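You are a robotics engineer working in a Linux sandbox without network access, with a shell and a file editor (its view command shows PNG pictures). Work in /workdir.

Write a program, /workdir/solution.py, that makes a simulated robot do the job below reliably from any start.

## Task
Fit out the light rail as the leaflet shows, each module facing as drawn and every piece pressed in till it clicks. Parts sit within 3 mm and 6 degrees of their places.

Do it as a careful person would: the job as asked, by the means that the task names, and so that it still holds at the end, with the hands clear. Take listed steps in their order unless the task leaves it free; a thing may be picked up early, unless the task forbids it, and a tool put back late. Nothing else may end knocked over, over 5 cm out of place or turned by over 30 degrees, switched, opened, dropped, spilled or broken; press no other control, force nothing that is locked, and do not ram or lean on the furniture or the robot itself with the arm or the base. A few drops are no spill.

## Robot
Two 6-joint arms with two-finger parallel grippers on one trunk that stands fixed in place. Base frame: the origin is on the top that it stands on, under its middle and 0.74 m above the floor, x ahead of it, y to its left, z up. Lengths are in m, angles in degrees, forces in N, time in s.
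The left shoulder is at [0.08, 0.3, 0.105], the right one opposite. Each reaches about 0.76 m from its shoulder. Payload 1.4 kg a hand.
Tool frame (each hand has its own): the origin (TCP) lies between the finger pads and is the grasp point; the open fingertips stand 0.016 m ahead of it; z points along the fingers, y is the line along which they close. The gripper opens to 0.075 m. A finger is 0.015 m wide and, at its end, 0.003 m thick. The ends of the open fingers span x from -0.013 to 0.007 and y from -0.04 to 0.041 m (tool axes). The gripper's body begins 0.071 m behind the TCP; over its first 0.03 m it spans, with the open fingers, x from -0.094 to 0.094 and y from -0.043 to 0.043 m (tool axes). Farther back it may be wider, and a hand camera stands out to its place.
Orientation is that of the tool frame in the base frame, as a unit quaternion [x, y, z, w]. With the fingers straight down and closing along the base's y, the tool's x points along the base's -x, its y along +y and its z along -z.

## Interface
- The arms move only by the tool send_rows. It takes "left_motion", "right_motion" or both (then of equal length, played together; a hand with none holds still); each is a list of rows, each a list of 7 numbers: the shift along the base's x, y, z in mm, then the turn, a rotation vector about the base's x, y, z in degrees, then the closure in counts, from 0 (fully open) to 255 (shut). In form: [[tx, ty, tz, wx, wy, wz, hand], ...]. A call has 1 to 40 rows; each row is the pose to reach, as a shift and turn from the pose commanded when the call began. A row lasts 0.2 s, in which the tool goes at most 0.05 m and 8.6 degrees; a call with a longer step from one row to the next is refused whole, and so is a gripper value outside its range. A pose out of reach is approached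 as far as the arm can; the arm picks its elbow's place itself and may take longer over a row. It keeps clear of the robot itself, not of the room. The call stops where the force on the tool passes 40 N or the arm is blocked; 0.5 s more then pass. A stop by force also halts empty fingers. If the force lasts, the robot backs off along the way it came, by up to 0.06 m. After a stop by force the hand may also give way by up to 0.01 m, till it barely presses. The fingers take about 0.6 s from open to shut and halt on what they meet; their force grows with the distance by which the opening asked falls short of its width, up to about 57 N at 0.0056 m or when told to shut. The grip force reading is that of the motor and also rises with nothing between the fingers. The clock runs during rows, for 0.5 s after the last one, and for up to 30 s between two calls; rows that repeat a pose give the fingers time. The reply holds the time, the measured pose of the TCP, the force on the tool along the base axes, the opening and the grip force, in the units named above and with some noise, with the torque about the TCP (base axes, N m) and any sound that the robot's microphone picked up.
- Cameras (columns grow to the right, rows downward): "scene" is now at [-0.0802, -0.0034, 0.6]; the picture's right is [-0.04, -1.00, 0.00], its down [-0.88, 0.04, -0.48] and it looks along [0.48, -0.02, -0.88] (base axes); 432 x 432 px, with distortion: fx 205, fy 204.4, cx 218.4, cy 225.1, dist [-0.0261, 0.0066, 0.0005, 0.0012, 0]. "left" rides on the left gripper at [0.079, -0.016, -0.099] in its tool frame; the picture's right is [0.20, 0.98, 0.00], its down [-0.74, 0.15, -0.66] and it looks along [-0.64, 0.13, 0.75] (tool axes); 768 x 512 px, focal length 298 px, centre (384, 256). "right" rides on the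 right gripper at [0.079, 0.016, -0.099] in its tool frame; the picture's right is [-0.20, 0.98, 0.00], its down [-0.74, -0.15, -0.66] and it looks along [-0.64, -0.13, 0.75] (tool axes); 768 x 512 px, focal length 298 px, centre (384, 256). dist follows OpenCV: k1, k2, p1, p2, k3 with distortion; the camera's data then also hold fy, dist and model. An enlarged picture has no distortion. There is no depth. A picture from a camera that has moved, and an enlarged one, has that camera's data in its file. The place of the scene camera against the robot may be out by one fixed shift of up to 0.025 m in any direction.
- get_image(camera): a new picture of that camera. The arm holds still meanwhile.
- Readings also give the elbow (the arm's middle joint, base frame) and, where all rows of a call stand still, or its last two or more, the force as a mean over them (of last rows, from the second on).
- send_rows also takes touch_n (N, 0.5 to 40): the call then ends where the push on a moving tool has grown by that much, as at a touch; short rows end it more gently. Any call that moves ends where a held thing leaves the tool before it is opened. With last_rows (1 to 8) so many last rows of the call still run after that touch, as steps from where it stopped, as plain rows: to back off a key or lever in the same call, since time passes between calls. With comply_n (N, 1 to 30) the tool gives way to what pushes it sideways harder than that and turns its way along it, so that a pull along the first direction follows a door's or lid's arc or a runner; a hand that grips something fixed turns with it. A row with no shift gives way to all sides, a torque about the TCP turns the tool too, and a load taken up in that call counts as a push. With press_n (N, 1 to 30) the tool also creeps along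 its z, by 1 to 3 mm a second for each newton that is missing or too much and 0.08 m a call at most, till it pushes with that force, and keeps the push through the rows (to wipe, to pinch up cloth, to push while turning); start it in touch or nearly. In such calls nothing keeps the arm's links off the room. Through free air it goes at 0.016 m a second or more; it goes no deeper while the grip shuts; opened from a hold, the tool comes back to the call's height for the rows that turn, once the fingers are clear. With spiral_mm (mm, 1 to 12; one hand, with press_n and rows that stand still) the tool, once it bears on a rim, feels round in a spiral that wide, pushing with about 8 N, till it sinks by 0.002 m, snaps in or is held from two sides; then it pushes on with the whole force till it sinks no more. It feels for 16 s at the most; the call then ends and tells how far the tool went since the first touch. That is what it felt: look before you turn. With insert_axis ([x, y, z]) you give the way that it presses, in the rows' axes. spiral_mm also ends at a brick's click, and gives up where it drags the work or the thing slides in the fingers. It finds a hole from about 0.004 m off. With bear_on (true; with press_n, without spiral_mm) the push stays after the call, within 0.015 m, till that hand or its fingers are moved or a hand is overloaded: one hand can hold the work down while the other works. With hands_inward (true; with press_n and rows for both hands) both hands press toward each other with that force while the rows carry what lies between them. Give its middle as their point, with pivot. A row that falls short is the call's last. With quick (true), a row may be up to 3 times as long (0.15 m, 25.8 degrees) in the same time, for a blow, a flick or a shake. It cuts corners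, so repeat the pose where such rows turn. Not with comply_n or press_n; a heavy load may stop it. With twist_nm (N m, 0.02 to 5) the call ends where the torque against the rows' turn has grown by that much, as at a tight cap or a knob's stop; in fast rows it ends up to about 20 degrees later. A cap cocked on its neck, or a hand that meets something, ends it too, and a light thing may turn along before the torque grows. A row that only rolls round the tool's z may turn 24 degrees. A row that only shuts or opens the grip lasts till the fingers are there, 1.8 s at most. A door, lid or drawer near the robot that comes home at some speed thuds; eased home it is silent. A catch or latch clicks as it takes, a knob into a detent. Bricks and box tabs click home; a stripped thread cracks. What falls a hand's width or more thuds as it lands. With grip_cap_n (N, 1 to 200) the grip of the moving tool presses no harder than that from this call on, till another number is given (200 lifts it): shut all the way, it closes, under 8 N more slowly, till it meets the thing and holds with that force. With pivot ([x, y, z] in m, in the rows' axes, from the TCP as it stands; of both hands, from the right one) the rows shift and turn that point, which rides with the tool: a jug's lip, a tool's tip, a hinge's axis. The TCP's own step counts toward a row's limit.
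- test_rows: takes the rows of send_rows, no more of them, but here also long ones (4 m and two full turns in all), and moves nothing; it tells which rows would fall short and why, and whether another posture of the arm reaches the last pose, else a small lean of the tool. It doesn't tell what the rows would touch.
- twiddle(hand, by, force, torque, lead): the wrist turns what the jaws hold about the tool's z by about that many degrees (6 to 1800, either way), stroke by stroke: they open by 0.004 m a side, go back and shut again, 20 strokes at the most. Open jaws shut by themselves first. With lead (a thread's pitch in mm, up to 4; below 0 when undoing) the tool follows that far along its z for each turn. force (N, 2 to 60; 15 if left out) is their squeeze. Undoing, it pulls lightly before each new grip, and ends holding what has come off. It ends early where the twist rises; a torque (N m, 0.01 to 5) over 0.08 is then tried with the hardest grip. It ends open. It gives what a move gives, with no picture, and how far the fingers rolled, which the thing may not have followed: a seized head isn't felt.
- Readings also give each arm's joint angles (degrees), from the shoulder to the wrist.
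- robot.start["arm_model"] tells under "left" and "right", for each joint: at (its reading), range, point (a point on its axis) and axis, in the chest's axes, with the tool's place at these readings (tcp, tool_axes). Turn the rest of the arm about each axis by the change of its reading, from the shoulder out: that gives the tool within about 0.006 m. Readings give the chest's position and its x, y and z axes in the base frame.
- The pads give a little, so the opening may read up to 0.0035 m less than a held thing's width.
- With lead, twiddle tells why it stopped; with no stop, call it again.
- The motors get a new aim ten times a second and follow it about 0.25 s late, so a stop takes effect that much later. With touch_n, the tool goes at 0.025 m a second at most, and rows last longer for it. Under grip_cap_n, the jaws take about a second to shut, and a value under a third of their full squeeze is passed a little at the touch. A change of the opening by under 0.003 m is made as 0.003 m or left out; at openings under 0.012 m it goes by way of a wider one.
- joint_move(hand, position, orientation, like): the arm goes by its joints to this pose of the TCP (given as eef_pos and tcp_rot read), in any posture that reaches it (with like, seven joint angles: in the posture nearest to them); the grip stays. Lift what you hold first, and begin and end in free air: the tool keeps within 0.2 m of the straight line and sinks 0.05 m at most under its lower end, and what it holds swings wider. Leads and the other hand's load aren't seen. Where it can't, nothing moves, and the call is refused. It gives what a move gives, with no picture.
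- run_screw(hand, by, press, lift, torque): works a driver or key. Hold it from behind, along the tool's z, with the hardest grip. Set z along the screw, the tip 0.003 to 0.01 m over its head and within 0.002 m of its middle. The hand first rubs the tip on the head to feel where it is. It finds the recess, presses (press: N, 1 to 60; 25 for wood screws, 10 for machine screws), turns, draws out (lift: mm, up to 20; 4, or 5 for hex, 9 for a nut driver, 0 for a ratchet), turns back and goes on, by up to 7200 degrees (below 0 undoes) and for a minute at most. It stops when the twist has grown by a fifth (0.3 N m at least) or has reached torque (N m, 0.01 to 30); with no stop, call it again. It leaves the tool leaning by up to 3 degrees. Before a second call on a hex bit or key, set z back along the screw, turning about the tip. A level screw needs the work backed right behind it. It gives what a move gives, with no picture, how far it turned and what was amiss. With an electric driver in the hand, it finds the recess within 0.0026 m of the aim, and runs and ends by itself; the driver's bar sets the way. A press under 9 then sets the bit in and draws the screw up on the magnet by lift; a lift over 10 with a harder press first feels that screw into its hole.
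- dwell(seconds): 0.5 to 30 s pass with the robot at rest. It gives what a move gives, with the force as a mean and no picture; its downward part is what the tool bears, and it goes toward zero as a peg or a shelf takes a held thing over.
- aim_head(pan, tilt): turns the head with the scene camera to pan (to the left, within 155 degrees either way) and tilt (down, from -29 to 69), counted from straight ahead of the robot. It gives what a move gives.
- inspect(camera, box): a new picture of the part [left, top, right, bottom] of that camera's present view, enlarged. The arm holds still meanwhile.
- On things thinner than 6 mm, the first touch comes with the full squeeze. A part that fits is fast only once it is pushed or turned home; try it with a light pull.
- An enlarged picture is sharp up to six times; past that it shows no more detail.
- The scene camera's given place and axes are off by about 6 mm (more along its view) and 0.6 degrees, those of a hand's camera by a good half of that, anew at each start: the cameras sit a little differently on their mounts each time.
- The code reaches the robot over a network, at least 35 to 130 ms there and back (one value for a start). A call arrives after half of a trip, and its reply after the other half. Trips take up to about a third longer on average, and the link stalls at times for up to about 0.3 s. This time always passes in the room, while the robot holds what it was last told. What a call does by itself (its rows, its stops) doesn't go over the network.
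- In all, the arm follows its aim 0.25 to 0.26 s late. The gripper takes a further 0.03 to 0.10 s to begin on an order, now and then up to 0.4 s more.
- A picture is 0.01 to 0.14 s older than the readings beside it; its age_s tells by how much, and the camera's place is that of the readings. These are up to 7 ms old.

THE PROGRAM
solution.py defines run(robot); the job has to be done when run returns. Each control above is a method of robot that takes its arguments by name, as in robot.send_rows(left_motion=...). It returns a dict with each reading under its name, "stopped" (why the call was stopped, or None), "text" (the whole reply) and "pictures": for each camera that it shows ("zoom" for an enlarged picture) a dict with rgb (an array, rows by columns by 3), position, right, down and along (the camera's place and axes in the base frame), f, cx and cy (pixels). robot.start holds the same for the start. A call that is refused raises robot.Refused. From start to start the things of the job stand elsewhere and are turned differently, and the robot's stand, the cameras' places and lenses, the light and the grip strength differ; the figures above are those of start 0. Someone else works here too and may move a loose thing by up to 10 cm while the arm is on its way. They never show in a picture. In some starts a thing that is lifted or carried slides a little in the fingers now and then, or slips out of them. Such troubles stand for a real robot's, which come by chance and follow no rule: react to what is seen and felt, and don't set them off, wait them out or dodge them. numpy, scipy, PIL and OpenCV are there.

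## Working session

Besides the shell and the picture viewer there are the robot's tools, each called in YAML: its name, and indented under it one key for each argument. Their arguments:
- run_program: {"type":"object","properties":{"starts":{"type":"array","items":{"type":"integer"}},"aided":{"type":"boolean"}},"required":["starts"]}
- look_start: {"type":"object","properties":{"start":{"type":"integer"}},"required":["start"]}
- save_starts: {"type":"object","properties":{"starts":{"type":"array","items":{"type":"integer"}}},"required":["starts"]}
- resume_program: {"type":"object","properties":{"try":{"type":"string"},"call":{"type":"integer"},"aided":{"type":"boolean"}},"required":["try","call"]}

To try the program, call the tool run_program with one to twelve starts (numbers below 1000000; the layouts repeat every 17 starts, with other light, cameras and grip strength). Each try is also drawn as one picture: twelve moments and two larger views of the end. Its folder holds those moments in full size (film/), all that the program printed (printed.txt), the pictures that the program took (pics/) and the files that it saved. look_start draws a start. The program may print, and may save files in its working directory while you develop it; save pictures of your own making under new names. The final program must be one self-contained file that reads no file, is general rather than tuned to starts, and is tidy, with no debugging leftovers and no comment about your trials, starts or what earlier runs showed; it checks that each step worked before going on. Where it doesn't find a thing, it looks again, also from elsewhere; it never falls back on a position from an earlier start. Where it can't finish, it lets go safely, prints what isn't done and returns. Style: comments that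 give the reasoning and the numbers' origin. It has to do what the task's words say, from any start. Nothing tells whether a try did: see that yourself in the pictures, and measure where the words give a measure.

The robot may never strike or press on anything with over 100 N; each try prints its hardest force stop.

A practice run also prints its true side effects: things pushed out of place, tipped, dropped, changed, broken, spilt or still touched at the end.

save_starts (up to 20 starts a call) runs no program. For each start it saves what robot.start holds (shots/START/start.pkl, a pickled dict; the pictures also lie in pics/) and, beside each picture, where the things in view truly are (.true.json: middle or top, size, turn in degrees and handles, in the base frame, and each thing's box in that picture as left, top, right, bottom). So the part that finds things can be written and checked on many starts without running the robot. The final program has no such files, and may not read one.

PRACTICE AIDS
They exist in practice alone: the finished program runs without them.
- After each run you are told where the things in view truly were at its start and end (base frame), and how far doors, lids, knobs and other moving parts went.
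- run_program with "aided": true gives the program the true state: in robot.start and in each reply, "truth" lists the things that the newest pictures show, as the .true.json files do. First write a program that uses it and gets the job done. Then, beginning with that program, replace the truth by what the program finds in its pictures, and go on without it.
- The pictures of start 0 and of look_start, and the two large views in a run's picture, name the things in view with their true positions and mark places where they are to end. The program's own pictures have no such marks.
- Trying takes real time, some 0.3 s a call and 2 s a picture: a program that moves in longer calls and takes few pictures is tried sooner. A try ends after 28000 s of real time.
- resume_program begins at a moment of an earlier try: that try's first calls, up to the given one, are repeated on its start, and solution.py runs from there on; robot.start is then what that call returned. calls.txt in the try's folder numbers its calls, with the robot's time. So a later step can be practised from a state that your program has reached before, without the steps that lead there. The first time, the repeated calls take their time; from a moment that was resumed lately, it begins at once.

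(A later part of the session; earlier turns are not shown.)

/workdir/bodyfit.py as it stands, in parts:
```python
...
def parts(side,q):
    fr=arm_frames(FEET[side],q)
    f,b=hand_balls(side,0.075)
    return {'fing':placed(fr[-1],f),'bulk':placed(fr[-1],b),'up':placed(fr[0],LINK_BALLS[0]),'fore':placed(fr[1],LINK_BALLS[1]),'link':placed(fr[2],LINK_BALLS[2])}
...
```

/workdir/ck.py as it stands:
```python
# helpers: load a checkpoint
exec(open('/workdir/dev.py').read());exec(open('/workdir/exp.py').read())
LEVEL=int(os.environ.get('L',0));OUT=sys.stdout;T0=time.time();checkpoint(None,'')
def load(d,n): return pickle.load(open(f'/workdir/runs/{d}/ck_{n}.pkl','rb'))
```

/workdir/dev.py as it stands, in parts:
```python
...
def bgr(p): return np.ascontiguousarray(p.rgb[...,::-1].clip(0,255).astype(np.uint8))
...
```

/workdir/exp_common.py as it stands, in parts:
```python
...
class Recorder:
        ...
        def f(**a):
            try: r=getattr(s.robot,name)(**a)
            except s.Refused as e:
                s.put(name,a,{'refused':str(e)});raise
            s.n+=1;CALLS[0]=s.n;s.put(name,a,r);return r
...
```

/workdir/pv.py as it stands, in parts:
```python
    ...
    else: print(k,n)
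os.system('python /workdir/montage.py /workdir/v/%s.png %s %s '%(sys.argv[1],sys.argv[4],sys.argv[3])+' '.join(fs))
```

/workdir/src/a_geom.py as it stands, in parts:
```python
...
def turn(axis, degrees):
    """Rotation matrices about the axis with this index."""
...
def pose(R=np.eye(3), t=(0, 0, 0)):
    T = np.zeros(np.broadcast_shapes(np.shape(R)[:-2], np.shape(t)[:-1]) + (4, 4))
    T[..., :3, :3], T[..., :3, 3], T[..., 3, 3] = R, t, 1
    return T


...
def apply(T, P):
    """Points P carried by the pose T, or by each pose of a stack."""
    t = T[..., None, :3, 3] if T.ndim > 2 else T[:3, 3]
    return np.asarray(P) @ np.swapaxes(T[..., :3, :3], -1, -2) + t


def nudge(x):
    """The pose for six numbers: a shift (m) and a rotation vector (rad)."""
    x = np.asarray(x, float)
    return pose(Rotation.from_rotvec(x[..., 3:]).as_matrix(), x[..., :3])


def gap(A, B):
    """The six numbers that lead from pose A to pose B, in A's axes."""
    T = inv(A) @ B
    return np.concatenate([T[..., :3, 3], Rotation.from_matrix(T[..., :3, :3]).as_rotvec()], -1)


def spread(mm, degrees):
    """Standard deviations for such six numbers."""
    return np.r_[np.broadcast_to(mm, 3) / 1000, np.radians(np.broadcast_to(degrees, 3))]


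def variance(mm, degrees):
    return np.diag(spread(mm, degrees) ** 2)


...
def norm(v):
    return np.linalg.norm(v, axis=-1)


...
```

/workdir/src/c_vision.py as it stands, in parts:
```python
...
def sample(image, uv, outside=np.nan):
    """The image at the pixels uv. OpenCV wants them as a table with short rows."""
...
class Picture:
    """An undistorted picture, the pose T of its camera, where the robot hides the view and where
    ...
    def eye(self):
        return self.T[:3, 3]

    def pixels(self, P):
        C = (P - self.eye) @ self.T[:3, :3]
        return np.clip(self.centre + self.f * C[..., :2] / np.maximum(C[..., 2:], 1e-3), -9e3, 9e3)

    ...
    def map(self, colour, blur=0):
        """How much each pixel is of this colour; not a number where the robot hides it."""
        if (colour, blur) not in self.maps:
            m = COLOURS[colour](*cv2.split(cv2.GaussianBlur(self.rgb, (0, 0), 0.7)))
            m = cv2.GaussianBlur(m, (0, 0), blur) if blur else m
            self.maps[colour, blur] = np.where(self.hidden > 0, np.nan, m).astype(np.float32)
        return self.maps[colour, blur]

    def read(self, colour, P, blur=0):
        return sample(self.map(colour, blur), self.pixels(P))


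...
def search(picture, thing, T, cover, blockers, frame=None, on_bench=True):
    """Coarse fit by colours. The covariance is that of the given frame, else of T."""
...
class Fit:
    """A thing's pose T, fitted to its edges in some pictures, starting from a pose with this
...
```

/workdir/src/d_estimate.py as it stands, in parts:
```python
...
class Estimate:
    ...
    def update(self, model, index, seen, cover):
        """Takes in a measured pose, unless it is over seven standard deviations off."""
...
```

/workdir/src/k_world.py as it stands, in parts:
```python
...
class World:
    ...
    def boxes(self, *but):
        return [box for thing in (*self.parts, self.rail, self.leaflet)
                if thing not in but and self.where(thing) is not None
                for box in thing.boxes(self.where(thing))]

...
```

run_program:
  starts: [70,74,75,78]
  aided: true

```text
start 70: the program ran to its end; ended at 451 s after 271 calls; force stops 0; side effects: none; picture: runs/037_start70/film.png
truly, at the start (base frame, m): feed module middle [0.229, -0.478, 0.013], turned -153.0 degrees; green light module middle [0.32, -0.471, 0.016], turned 71.0 degrees; red light module middle [0.362, 0.109, 0.016], turned 67.0 degrees; white light module middle [0.374, -0.58, 0.016], turned 20.0 degrees; yellow light module middle [0.14, 0.194, 0.016], turned 161.0 degrees; purple light module middle [0.322, 0.264, 0.016], turned -103.0 degrees; end cap middle [0.336, -0.162, 0.011], turned 106.0 degrees; end cap middle [0.137, -0.412, 0.011], turned 58.0 degrees; light rail leaflet middle [0.546, -0.245, 0.133], turned -88.0 degrees
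truly, at the end (base frame, m): feed module middle [0.235, 0.005, 0.021], turned -90.0 degrees; green light module middle [0.235, -0.057, 0.024], turned -90.0 degrees; red light module middle [0.219, -0.017, 0.05], turned -31.0 degrees; white light module middle [0.4, -0.534, 0.016], turned 24.0 degrees; yellow light module middle [0.161, -0.287, 0.015], turned 118.0 degrees; purple light module middle [0.239, -0.308, 0.033], turned 114.0 degrees; end cap middle [0.176, -0.168, 0.011], turned -43.0 degrees; end cap middle [0.137, -0.412, 0.011], turned 58.0 degrees; light rail leaflet middle [0.546, -0.245, 0.133], turned -88.0 degrees
NOT DONE {"the white module isn't where it was": 1, "the second end cap isn't where it was": 1} real 261

start 74: the program ran to its end; ended at 472 s after 276 calls; force stops 0; side effects: none; picture: runs/037_start74/film.png
truly, at the start (base frame, m): feed module middle [0.38, -0.286, 0.013], turned 92.0 degrees; green light module middle [0.166, -0.496, 0.016], turned -6.0 degrees; red light module middle [0.297, -0.072, 0.016], turned -149.0 degrees; white light module middle [0.327, -0.496, 0.016], turned -45.0 degrees; yellow light module middle [0.21, 0.16, 0.016], turned -138.0 degrees; purple light module middle [0.166, -0.016, 0.016], turned -125.0 degrees; end cap middle [0.294, -0.22, 0.011], turned -12.0 degrees; end cap middle [0.339, 0.043, 0.011], turned 103.0 degrees; light rail leaflet middle [0.572, -0.056, 0.133], turned -97.0 degrees
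truly, at the end (base frame, m): feed module middle [0.235, 0.055, 0.021], turned -90.0 degrees; green light module middle [0.235, -0.007, 0.024], turned -90.0 degrees; red light module middle [0.193, -0.108, 0.031], turned 151.0 degrees; white light module middle [0.327, -0.496, 0.016], turned -45.0 degrees; yellow light module middle [0.186, -0.064, 0.029], turned 169.0 degrees; purple light module middle [0.282, 0.083, 0.031], turned -14.0 degrees; end cap middle [0.244, -0.247, 0.025], turned 180.0 degrees; end cap middle [0.339, 0.043, 0.011], turned 103.0 degrees; light rail leaflet middle [0.572, -0.056, 0.133], turned -97.0 degrees
NOT DONE {} real 268

start 75: the program ran to its end; ended at 566 s after 317 calls; force stops 0; side effects: none; picture: runs/037_start75/film.png
truly, at the start (base frame, m): feed module middle [0.377, 0.07, 0.013], turned -37.0 degrees; green light module middle [0.119, -0.053, 0.016], turned 170.0 degrees; red light module middle [0.082, -0.456, 0.016], turned -164.0 degrees; white light module middle [0.162, 0.126, 0.016], turned 167.0 degrees; yellow light module middle [0.233, -0.612, 0.016], turned 68.0 degrees; purple light module middle [0.002, -0.596, 0.016], turned 141.0 degrees; end cap middle [0.306, -0.291, 0.011], turned 109.0 degrees; end cap middle [0.402, -0.116, 0.011], turned 115.0 degrees
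truly, at the end (base frame, m): feed module middle [0.215, -0.405, 0.021], turned 90.0 degrees; green light module middle [0.215, -0.343, 0.024], turned 90.0 degrees; red light module middle [0.203, -0.288, 0.035], turned 13.0 degrees; white light module middle [0.287, -0.159, 0.029], turned -130.0 degrees; yellow light module middle [0.165, -0.13, 0.025], turned 4.0 degrees; purple light module middle [0.16, -0.078, 0.029], turned -16.0 degrees; end cap middle [0.163, -0.61, 0.016], turned 21.0 degrees; end cap middle [0.402, -0.116, 0.011], turned 115.0 degrees
NOT DONE {} real 306

start 78: the program ran to its end; ended at 519 s after 344 calls; force stops 0; side effects: none; picture: runs/037_start78/film.png
truly, at the start (base frame, m): feed module middle [0.188, -0.633, 0.013], turned -72.0 degrees; green light module middle [0.346, -0.623, 0.016], turned -26.0 degrees; red light module middle [0.376, -0.205, 0.016], turned -92.0 degrees; white light module middle [0.184, -0.366, 0.016], turned 92.0 degrees; yellow light module middle [0.312, 0.091, 0.016], turned 138.0 degrees; purple light module middle [0.223, 0.154, 0.016], turned -103.0 degrees; end cap middle [0.409, -0.063, 0.011], turned -121.0 degrees; end cap middle [0.372, -0.324, 0.011], turned -158.0 degrees; light rail leaflet middle [0.592, -0.27, 0.133], turned -86.0 degrees
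truly, at the end (base frame, m): feed module middle [0.235, -0.045, 0.021], turned -90.0 degrees; green light module middle [0.235, -0.107, 0.025], turned -90.0 degrees; red light module middle [0.18, -0.177, 0.016], turned 113.0 degrees; white light module middle [0.355, -0.231, 0.015], turned -158.0 degrees; yellow light module middle [0.222, -0.512, 0.015], turned -115.0 degrees; purple light module middle [0.252, -0.078, 0.051], turned -158.0 degrees; end cap middle [0.31, 0.249, 0.011], turned -90.0 degrees; end cap middle [0.214, 0.086, 0.011], turned 96.0 degrees
NOT DONE {} real 306
```

```bash
cd /workdir && export OMP_NUM_THREADS=1; grep -h -E "DROP|setback" runs/037*/log.txt | cut -c1-170; cat > drops.py <<'EOF'
exec(open('/workdir/ck.py').read())
def pic(d):
    p=Picture.__new__(Picture);p.__dict__.update(d);p.rgb=p.rgb.astype(np.float32);p.hidden=p.hidden.astype(np.float32);p.rail=p.rail.astype(np.float32);p.maps={};return p
FILES=sorted(glob.glob('/workdir/runs/*/drop_*.pkl'))
def case(i):
    w,k,tr,ps=pickle.load(open(FILES[i],'rb'));return w,w.parts[k],tr,[pic(p) for p in ps]
EOF
cat > /tmp/t7.py <<'EOF'
exec(open('/workdir/drops.py').read())
ims=[]
for i in range(len(FILES)):
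    w,part,tr,ps=case(i)
    im=cv2.resize(bgr(ps[1]),(270,270),interpolation=cv2.INTER_AREA);cv2.putText(im,'%d t%d'%(i,tr['tilt']),(3,18),0,.6,(0,0,255),2);ims.append(im)
while len(ims)%7: ims.append(0*ims[0])
cv2.imwrite('v/drops1.png',np.vstack([np.hstack(ims[i:i+7]) for i in range(0,len(ims),7)]))
EOF
python /tmp/t7.py
```

```text
DROP red module {'name': 'red light module', 'centre': [0.219, -0.017, 0.05], 'size': [0.058, 0.04, 0.032], 'yaw': -31.0, 'tilt': 0, 'foot_top_z': [0.034, 0.067]}
setback the white module isn't where it was
DROP yellow module {'name': 'yellow light module', 'centre': [0.161, -0.287, 0.015], 'size': [0.058, 0.04, 0.032], 'yaw': 118.0, 'tilt': 170, 'foot_top_z': [-0.006, 0.036
DROP purple module {'name': 'purple light module', 'centre': [0.239, -0.308, 0.033], 'size': [0.058, 0.04, 0.032], 'yaw': 114.0, 'tilt': 105, 'foot_top_z': [0.006, 0.06]}
DROP first end cap {'name': 'end cap', 'centre': [0.176, -0.168, 0.011], 'size': [0.022, 0.04, 0.031], 'yaw': -43.0, 'tilt': 90, 'foot_top_z': [0.0, 0.022]}
setback the second end cap isn't where it was
DROP red module {'name': 'red light module', 'centre': [0.194, -0.107, 0.031], 'size': [0.058, 0.04, 0.032], 'yaw': 149.0, 'tilt': 79, 'foot_top_z': [0.0, 0.063]}
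DROP yellow module {'name': 'yellow light module', 'centre': [0.172, -0.061, 0.03], 'size': [0.058, 0.04, 0.032], 'yaw': -10.0, 'tilt': 116, 'foot_top_z': [-0.003, 0.064]
DROP purple module {'name': 'purple light module', 'centre': [0.282, 0.083, 0.031], 'size': [0.058, 0.04, 0.032], 'yaw': -14.0, 'tilt': 50, 'foot_top_z': [-0.001, 0.064]}
DROP second end cap {'name': 'end cap', 'centre': [0.244, -0.247, 0.025], 'size': [0.022, 0.04, 0.031], 'yaw': 180.0, 'tilt': 99, 'foot_top_z': [0.008, 0.042]}
DROP red module {'name': 'red light module', 'centre': [0.203, -0.288, 0.035], 'size': [0.058, 0.04, 0.032], 'yaw': 13.0, 'tilt': 87, 'foot_top_z': [0.008, 0.063]}
DROP white module {'name': 'white light module', 'centre': [0.287, -0.159, 0.029], 'size': [0.058, 0.04, 0.032], 'yaw': -130.0, 'tilt': 90, 'foot_top_z': [0.0, 0.058]}
DROP yellow module {'name': 'yellow light module', 'centre': [0.165, -0.13, 0.025], 'size': [0.058, 0.04, 0.032], 'yaw': 5.0, 'tilt': 21, 'foot_top_z': [-0.001, 0.05]}
DROP purple module {'name': 'purple light module', 'centre': [0.16, -0.078, 0.029], 'size': [0.058, 0.04, 0.032], 'yaw': -16.0, 'tilt': 90, 'foot_top_z': [0.0, 0.058]}
DROP first end cap {'name': 'end cap', 'centre': [0.163, -0.61, 0.016], 'size': [0.022, 0.04, 0.031], 'yaw': 21.0, 'tilt': 0, 'foot_top_z': [0.0, 0.031]}
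DROP red module {'name': 'red light module', 'centre': [0.18, -0.177, 0.016], 'size': [0.058, 0.04, 0.032], 'yaw': 113.0, 'tilt': 0, 'foot_top_z': [0.0, 0.033]}
DROP white module {'name': 'white light module', 'centre': [0.355, -0.231, 0.015], 'size': [0.058, 0.04, 0.032], 'yaw': -158.0, 'tilt': 170, 'foot_top_z': [-0.006, 0.036]
DROP yellow module {'name': 'yellow light module', 'centre': [0.222, -0.512, 0.015], 'size': [0.058, 0.04, 0.032], 'yaw': -115.0, 'tilt': 170, 'foot_top_z': [-0.006, 0.03
DROP purple module {'name': 'purple light module', 'centre': [0.252, -0.078, 0.051], 'size': [0.058, 0.04, 0.032], 'yaw': -158.0, 'tilt': 1, 'foot_top_z': [0.034, 0.067]}
DROP second end cap {'name': 'end cap', 'centre': [0.214, 0.086, 0.011], 'size': [0.022, 0.04, 0.031], 'yaw': 96.0, 'tilt': 90, 'foot_top_z': [0.0, 0.022]}
```

View /workdir/v/drops1.png

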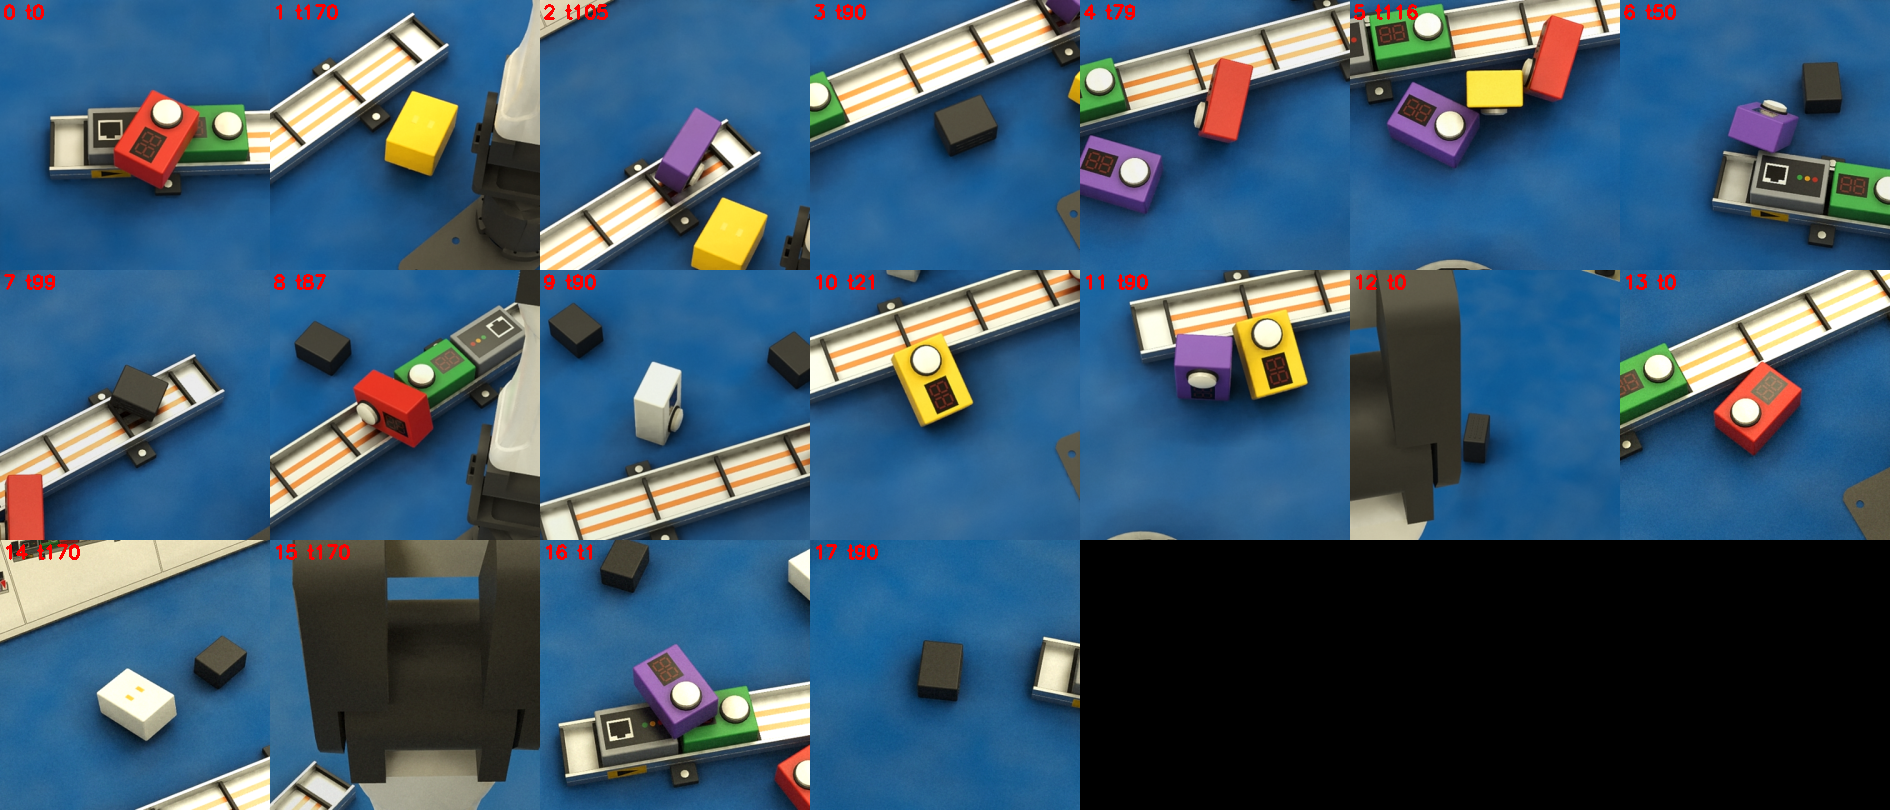

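```bash
cd /workdir && export OMP_NUM_THREADS=1; cat > /tmp/m1.py <<'EOF'
exec(open('/workdir/drops.py').read())
LATTICE = np.mgrid[-1:2, -1:2, -1:2].reshape(3, -1).T
FLIPS = [np.eye(4)] + [pose(turn(axis, 180)) for axis in range(3)]
def match_fallen(pictures, part, middle, blockers):
    draw = np.random.default_rng(0)
    rim = (part.half - 0.0015) * LATTICE[abs(LATTICE).sum(1) > 1]
    def inside(poses, blur):
        P, total = apply(poses, rim), 0
        for picture in pictures:
            uv = picture.pixels(P)
            colour = sample(picture.map(part.colour, round(blur * picture.f / norm(middle - picture.eye))), uv)
            if part.colour in ("white", "grey"):
                colour *= 1 - 0.5 * sample(picture.rail, uv, 0)
            total += np.nan_to_num(colour, nan=0.5).mean(1)
        return total + 50 * np.minimum(P[..., 2].min(1), 0)
    n = 20000
    poses = pose(Rotation.random(n, 0).as_matrix(), draw.uniform([-0.03, -0.03, 0.01], [0.03, 0.03, 0.055], (n, 3)) + middle * [1, 1, 0])
    for width in 0.75 ** np.arange(8):
        best = poses[np.argsort(-inside(poses, 0.001 + 0.003 * width))[:300]]
        poses = np.repeat(best, 15, 0) @ nudge(draw.normal(size=(4500, 6)) * width * spread(4, 12))
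    T, cover = best[0], variance(2, 4)
    results=[]
    for flip in FLIPS[:1 if part.is_cap else 4]:
        fits = [Fit([p], part, search(p, part, T @ flip, cover, blockers, on_bench=False), cover, blockers) for p in pictures]
        results.append((sum(f.count-f.misses for f in fits),T@flip,fits))
    print([r[0] for r in results],end=' ')
    _,T,fits=max(results,key=lambda r:r[0])
    return T,fits
ims=[]
for i in (map(int,sys.argv[2:]) if sys.argv[2:] else range(len(FILES))):
    w,part,tr,ps=case(i);c=np.array(tr['centre']);t0=time.time()
    pics=ps[1::2];eye=ps[1].eye;mid=eye+(c-eye)*(0.015-eye[2])/(c[2]-eye[2])
    T,fits=match_fallen(pics,part,mid,w.boxes())
    print(i,part.name,'z',(T[2,3]*1000).round(),tr['centre'][2]*1000,'tilt',round(np.degrees(np.arccos(T[2,2]))),tr['tilt'],[(round(f.share,2),f.count) for f in fits],[(norm(gap(T,f.T)[:3])*1000).round() for f in fits],[np.degrees(norm(gap(T,f.T)[3:])).round() for f in fits],round(time.time()-t0,1),flush=True)
    row=[]
    for p in pics:
        im=draw(bgr(p),p,part,T,w.boxes(),r=2);h,wd=im.shape[:2];im=im[:,(wd-h)//2:(wd+h)//2];row.append(cv2.resize(im,(210,210),interpolation=cv2.INTER_AREA))
    while len(row)<3: row.append(row[0]*0)
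    cv2.putText(row[0],str(i),(3,18),0,.6,(0,0,255),2);ims.append(np.hstack(row))
while len(ims)%3: ims.append(0*ims[0])
cv2.imwrite('v/%s.png'%sys.argv[1],np.vstack([np.hstack(ims[i:i+3]) for i in range(0,len(ims),3)]))
EOF
python /tmp/m1.py drops2 | sed 's/np.float64//g'
```

```text
[np.int64(-74), np.int64(-3), np.int64(1), np.int64(-56)] 0 red module z 38.0 50.0 tilt 88 0 [((0.62), 21), ((0.51), 22), ((0.43), 24)] [(3.0), (5.0), (4.0)] [(8.0), (4.0), (11.0)] 0.5
[np.int64(-34), np.int64(-112), np.int64(-77), np.int64(-27)] 1 yellow module z 30.0 15.0 tilt 91 170 [((0.38), 23), ((0.5), 37), ((0.42), 31)] [(2.0), (3.0), (5.0)] [(13.0), (7.0), (8.0)] 0.5
[np.int64(168), np.int64(135), np.int64(133), np.int64(89)] 2 purple module z 32.0 33.0 tilt 106 105 [((0.94), 46), ((0.76), 89), ((0.93), 69)] [(2.0), (2.0), (2.0)] [(2.0), (3.0), (2.0)] 0.5
[np.int64(-16)] 3 first end cap z 20.0 11.0 tilt 90 90 [((0.48), 26), ((0.48), 26), ((0.39), 21)] [(4.0), (4.0), (3.0)] [(11.0), (5.0), (2.0)] 0.3
[np.int64(27), np.int64(6), np.int64(-9), np.int64(31)] 4 red module z 33.0 31.0 tilt 88 79 [((0.73), 52), ((0.67), 35), ((0.36), 27)] [(3.0), (6.0), (4.0)] [(16.0), (8.0), (8.0)] 0.4
[np.int64(166), np.int64(92), np.int64(42), np.int64(167)] 5 yellow module z 31.0 30.0 tilt 115 116 [((1.0), 44), ((1.0), 62), ((1.0), 61)] [(1.0), (2.0), (2.0)] [(1.0), (3.0), (3.0)] 0.5
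[np.int64(164), np.int64(130), np.int64(242), np.int64(166)] 6 purple module z 29.0 31.0 tilt 52 50 [((0.97), 64), ((1.0), 65), ((0.98), 118)] [(1.0), (1.0), (1.0)] [(3.0), (3.0), (3.0)] 0.5
[np.int64(40)] 7 second end cap z 20.0 25.0 tilt 92 99 [((0.95), 18), ((0.94), 16), ((0.65), 17)] [(4.0), (7.0), (6.0)] [(7.0), (5.0), (7.0)] 0.3
[np.int64(8), np.int64(17), np.int64(-33), np.int64(19)] 8 red module z 32.0 35.0 tilt 119 87 [((0.72), 28), ((0.25), 13), ((0.76), 41)] [(4.0), (5.0), (9.0)] [(5.0), (6.0), (6.0)] 0.4
[np.int64(68), np.int64(116), np.int64(93), np.int64(98)] 9 white module z 32.0 29.0 tilt 95 90 [((0.82), 54), ((0.5), 19), ((1.0), 74)] [(5.0), (3.0), (5.0)] [(6.0), (4.0), (13.0)] 0.4
[np.int64(214), np.int64(396), np.int64(57), np.int64(212)] 10 yellow module z 20.0 25.0 tilt 20 21 [((0.99), 134), ((0.99), 130), ((1.0), 134)] [(2.0), (2.0), (3.0)] [(1.0), (2.0), (1.0)] 0.5
[np.int64(52), np.int64(107), np.int64(77), np.int64(121)] 11 purple module z 31.0 29.0 tilt 90 90 [((0.91), 108), ((0.66), 49), ((0.5), 37)] [(2.0), (2.0), (4.0)] [(14.0), (4.0), (3.0)] 0.5
[np.int64(6)] 12 first end cap z 21.0 16.0 tilt 95 0 [(0.0, 0), ((0.72), 39), ((0.33), 18)] [(0.0), (3.0), (0.0)] [(0.0), (6.0), (4.0)] 0.3
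[np.int64(389), np.int64(207), np.int64(207), np.int64(55)] 13 red module z 13.0 16.0 tilt 4 0 [((0.99), 133), ((0.98), 132), ((0.98), 131)] [(1.0), (0.0), (1.0)] [(4.0), (4.0), (4.0)] 0.6
[np.int64(-148), np.int64(-175), np.int64(-149), np.int64(-151)] 14 white module z 33.0 15.0 tilt 110 170 [((0.2), 13), ((0.26), 19), ((0.01), 1)] [(1.0), (7.0), (2.0)] [(12.0), (6.0), (4.0)] 0.5
[np.int64(-63), np.int64(-44), np.int64(-56), np.int64(12)] 15 yellow module z 29.0 15.0 tilt 84 170 [(0.0, 0), ((0.5), 37), ((0.59), 39)] [(0.0), (4.0), (6.0)] [(0.0), (10.0), (7.0)] 0.5
[np.int64(38), np.int64(-25), np.int64(-58), np.int64(34)] 16 purple module z 38.0 51.0 tilt 92 1 [((0.65), 33), ((0.56), 33), ((0.67), 32)] [(7.0), (5.0), (6.0)] [(7.0), (5.0), (3.0)] 0.4
[np.int64(-32)] 17 second end cap z 19.0 11.0 tilt 92 90 [((0.54), 29), ((0.44), 24), ((0.0), 0)] [(4.0), (2.0), (3.0)] [(4.0), (3.0), (1.0)] 0.3
```

View /workdir/v/drops2.png

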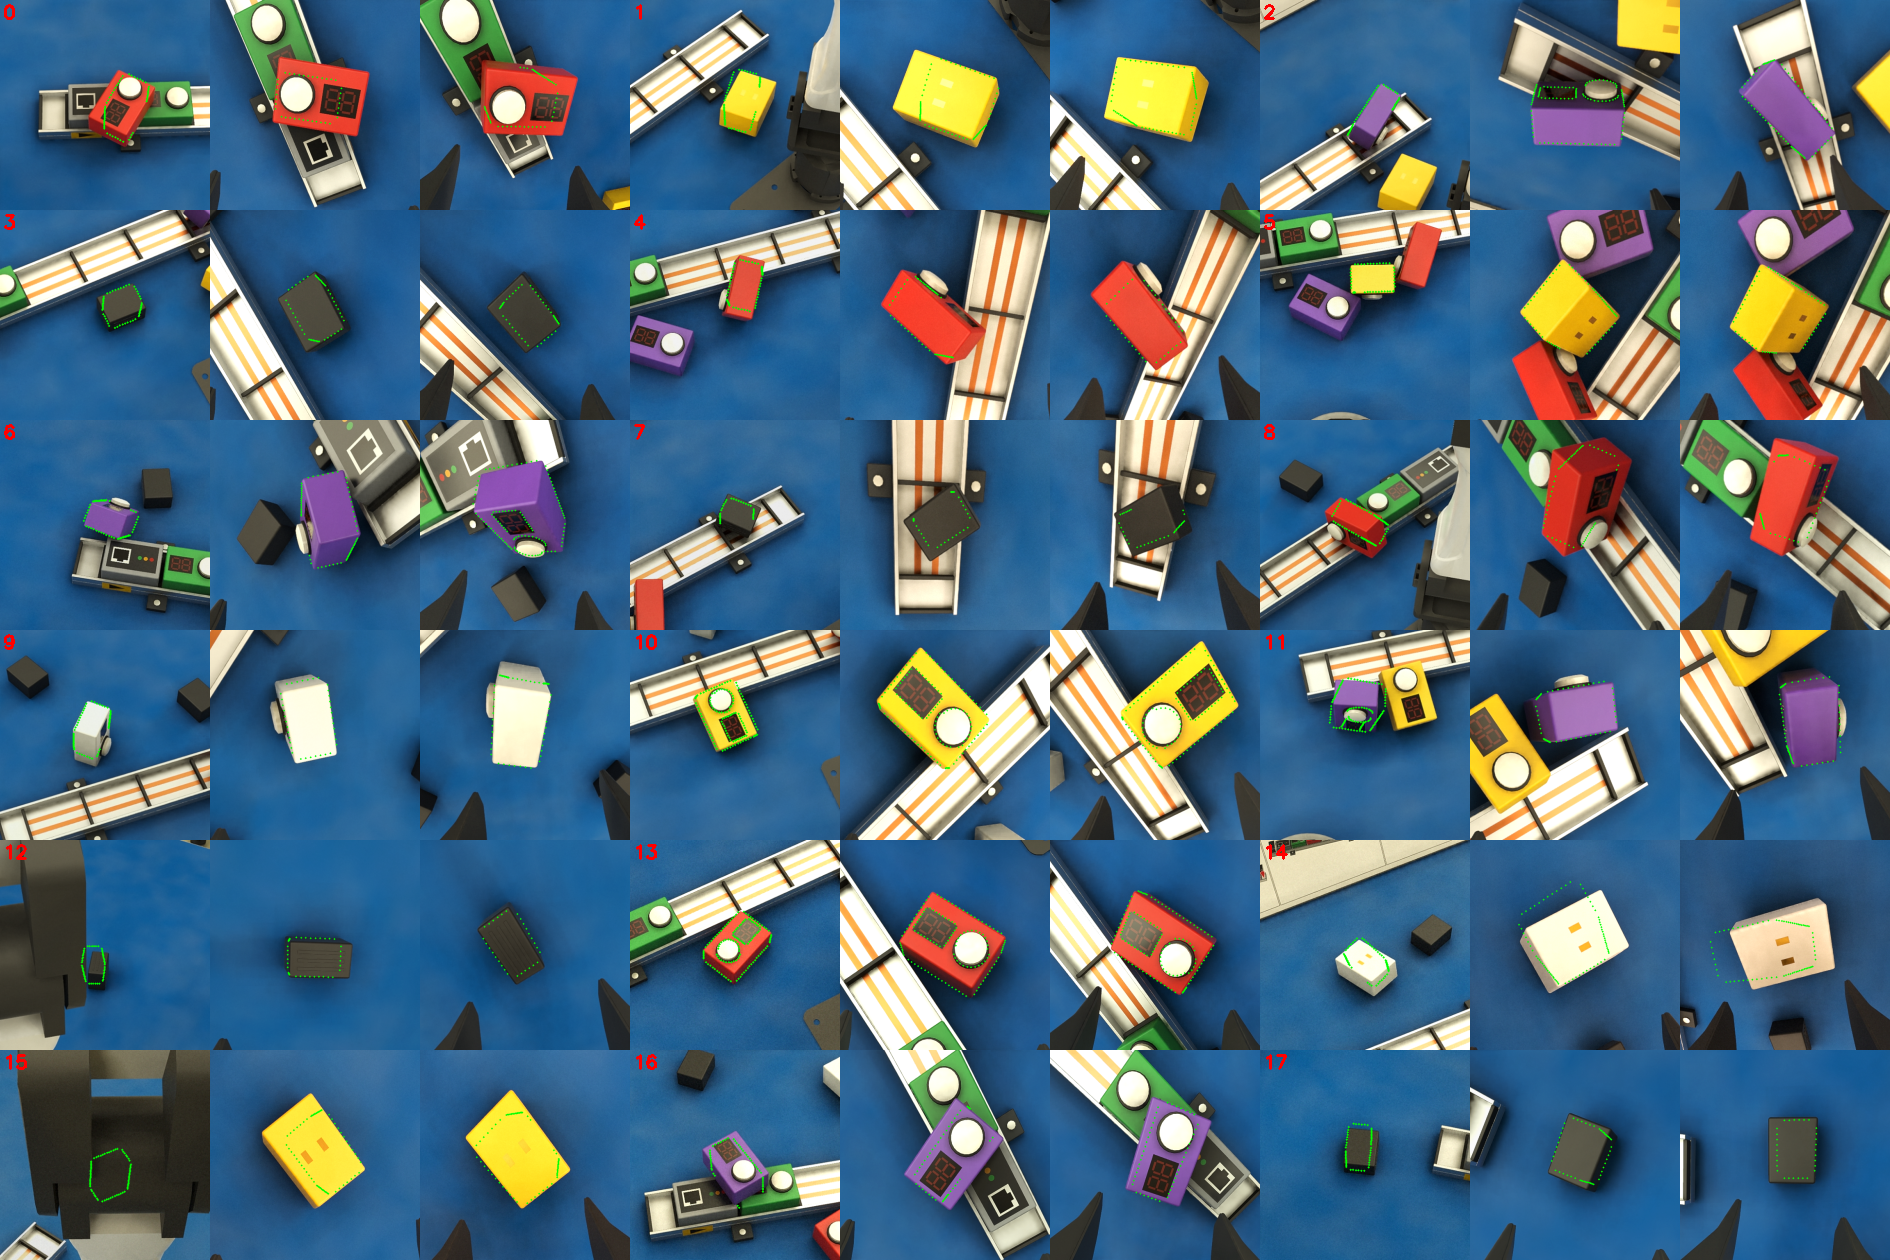

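```bash
cd /workdir && ls && wc src/*.py && cat build.sh exp.py exp_common.py
```

```text
bak
base.py
bg.py
bodyfit.py
bodyfit2.py
bodyfit3.py
bodyfit4.py
build.sh
camchk.py
casecmp.py
casedump.py
caseeval.py
cases
caseview.py
ck.py
cmd.py
collect.py
colours.py
cview.py
dev.py
drift.py
drops.py
ed.py
ev.sh
exp.py
exp_body.py
exp_cam.py
exp_common.py
exp_drop.py
exp_head.py
exp_sing.py
expo.py
fitmodel.py
fv.py
kin.py
kin0.py
lay.pkl
miss.py
montage.py
nfit.txt
partfit.pkl
partfit.py
pics
pv.py
railfit.pkl
railfit.py
raw.py
ribt.py
ribv.py
rp.py
runs
sagdump.py
sagfit.py
sagpool.py
shots
solution.py
src
start0
stats.py
t.py
t52.py
t52b.py
t54.py
tipfit.py
tips.py
tplan.py
tq.py
trueq.py
truths.pkl
tt.py
v
vis0.py
vis1.py
   151    785   5216 src/a_geom.py
   297   2051  14675 src/b_things.py
   272   1944  14569 src/c_vision.py
   131    789   6181 src/d_estimate.py
   244   1531  12853 src/e_arm.py
    39    217   2080 src/f_head.py
   155   1122   8803 src/g_find.py
    77    557   4350 src/h_room.py
   209   1532  11883 src/i_plan.py
   347   2089  18669 src/k_world.py
   230   1215  11538 src/l_job.py
  2152  13832 110817 total
#!/bin/sh
# dev build
cd /workdir; cat src/[a-z]_*.py exp_common.py exp.py > solution.py; python -c "import ast;ast.parse(open('solution.py').read())"
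import sys,types,os
def tilt(T): return round(np.degrees(np.arccos(-T[2,2].clip(-1,1)))*-np.sign(T[2,0]))
def checkpoint(w,tag):
    m=sys.modules.setdefault('sol',types.ModuleType('sol'))
    for k,v in list(globals().items()):
        if isinstance(v,type) and v.__module__ in (World.__module__,'sol'): v.__module__='sol';setattr(m,k,v)
    if w is None: return
    r=w.link.robot;w.link.robot=None
    if type(r.robot).__name__!='Fake': pickle.dump(w,open('ck_%d.pkl'%r.n,'wb'))
    w.link.robot=r;print('== %s call %d clock %.0f real %.0f'%(tag,r.n,w.link.readings['clock'],time.time()-T0))
def overlay(w,picture,k=1):
    im=cv2.resize(np.ascontiguousarray(picture.rgb[...,::-1].clip(0,255).astype(np.uint8)),None,fx=k,fy=k,interpolation=cv2.INTER_CUBIC)
    for t in (*w.parts,w.rail,w.leaflet):
        if t.spot:
            e=visible_edges(t,t.spot.T,picture,w.boxes(t,*w.rail.fitted() if t is w.rail else ()))
            if len(e['at']):
                for u in picture.pixels(apply(t.spot.T,e['at'])): cv2.circle(im,tuple(((u+.5)*k-.5).round().astype(int).tolist()),1,(0,255,0) if t is w.rail else (255,0,255),-1)
    return im
_sight=World.sight
def _s(self,picture,thing,**o):
    r=_sight(self,picture,thing,**o)
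    if not r and thing is not self.leaflet:
        print('  unseen',thing.name,CALLS[0])
        if type(self.link.robot.robot).__name__!='Fake': cv2.imwrite('fail_%d_%s.jpg'%(CALLS[0],thing.name.split()[0]),overlay(self,picture,2))
    return r
World.sight=_s
def run(robot):
    global T0,OUT
    OUT=sys.stdout
    if type(robot).__name__!='Fake': sys.stdout=open('log.txt','w',buffering=1)
    T0=time.time();checkpoint(None,'')
    cfg=open('/workdir/resume.txt').read().split() if os.path.exists('/workdir/resume.txt') else []
    if cfg:
        w=pickle.load(open(cfg[0],'rb'));w.draw=getattr(w,"draw",np.random.default_rng(0));w.link.robot=Recorder(robot);w.link.robot.n=int(cfg[0].split('_')[-1][:-4])
    else:
        w=World(Recorder(robot))
        w.survey();checkpoint(w,'survey')
    go_on(w)
def go_on(w):
    job=Job(w)
    for part in w.parts:
        if part.in_rail is None:
            ok=job.fit(part);checkpoint(w,part.name+' '+str(ok))
            if not ok: break
    w.park(*w.arms)
    summary(w)
def summary(w):
    import collections
    sys.stdout=OUT
    print('DONE' if all(p.in_rail is not None for p in w.parts) else 'NOT DONE',dict(collections.Counter(SETBACKS)),'real',round(time.time()-T0))
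SETBACKS=[]
_i=Setback.__init__
def _init(s,m): _i(s,m);SETBACKS.append(m[:45]);print('  @call',CALLS[0])
Setback.__init__=_init
import pickle, time, atexit
np.set_printoptions(precision=2,suppress=True,linewidth=200)
def fmt(x): return '[%s | %s]'%(' '.join('%.2f'%v for v in x[:3]*1000),' '.join('%.2f'%v for v in np.degrees(x[3:])))
LEVEL=1;CALLS=[0]
def trace(level,*a):
    if level>LEVEL: return
    print(*[fmt(x) if isinstance(x,np.ndarray) and x.shape==(6,) and abs(x).max()<0.8 else x for x in a])
class Recorder:
    """dev only: records all replies for offline replay"""
    def __init__(s,robot):
        s.robot=robot;s.start=robot.start;s.Refused=robot.Refused;s.n=0
        s.f=None if type(robot).__name__=='Fake' else open('replay.pkl','wb');s.put('start',{},robot.start)
    def put(s,name,args,reply):
        if not s.f: return
        r=dict(reply)
        if isinstance(r.get('pictures'),dict):
            r['pictures']={k:{**v,'rgb':cv2.imencode('.png',v['rgb'],[cv2.IMWRITE_PNG_COMPRESSION,1])[1]} for k,v in r['pictures'].items()}
        pickle.dump((name,args,r),s.f);s.f.flush()
    def __getattr__(s,name):
        def f(**a):
            try: r=getattr(s.robot,name)(**a)
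            except s.Refused as e:
                s.put(name,a,{'refused':str(e)});raise
            s.n+=1;CALLS[0]=s.n;s.put(name,a,r);return r
        return f
```

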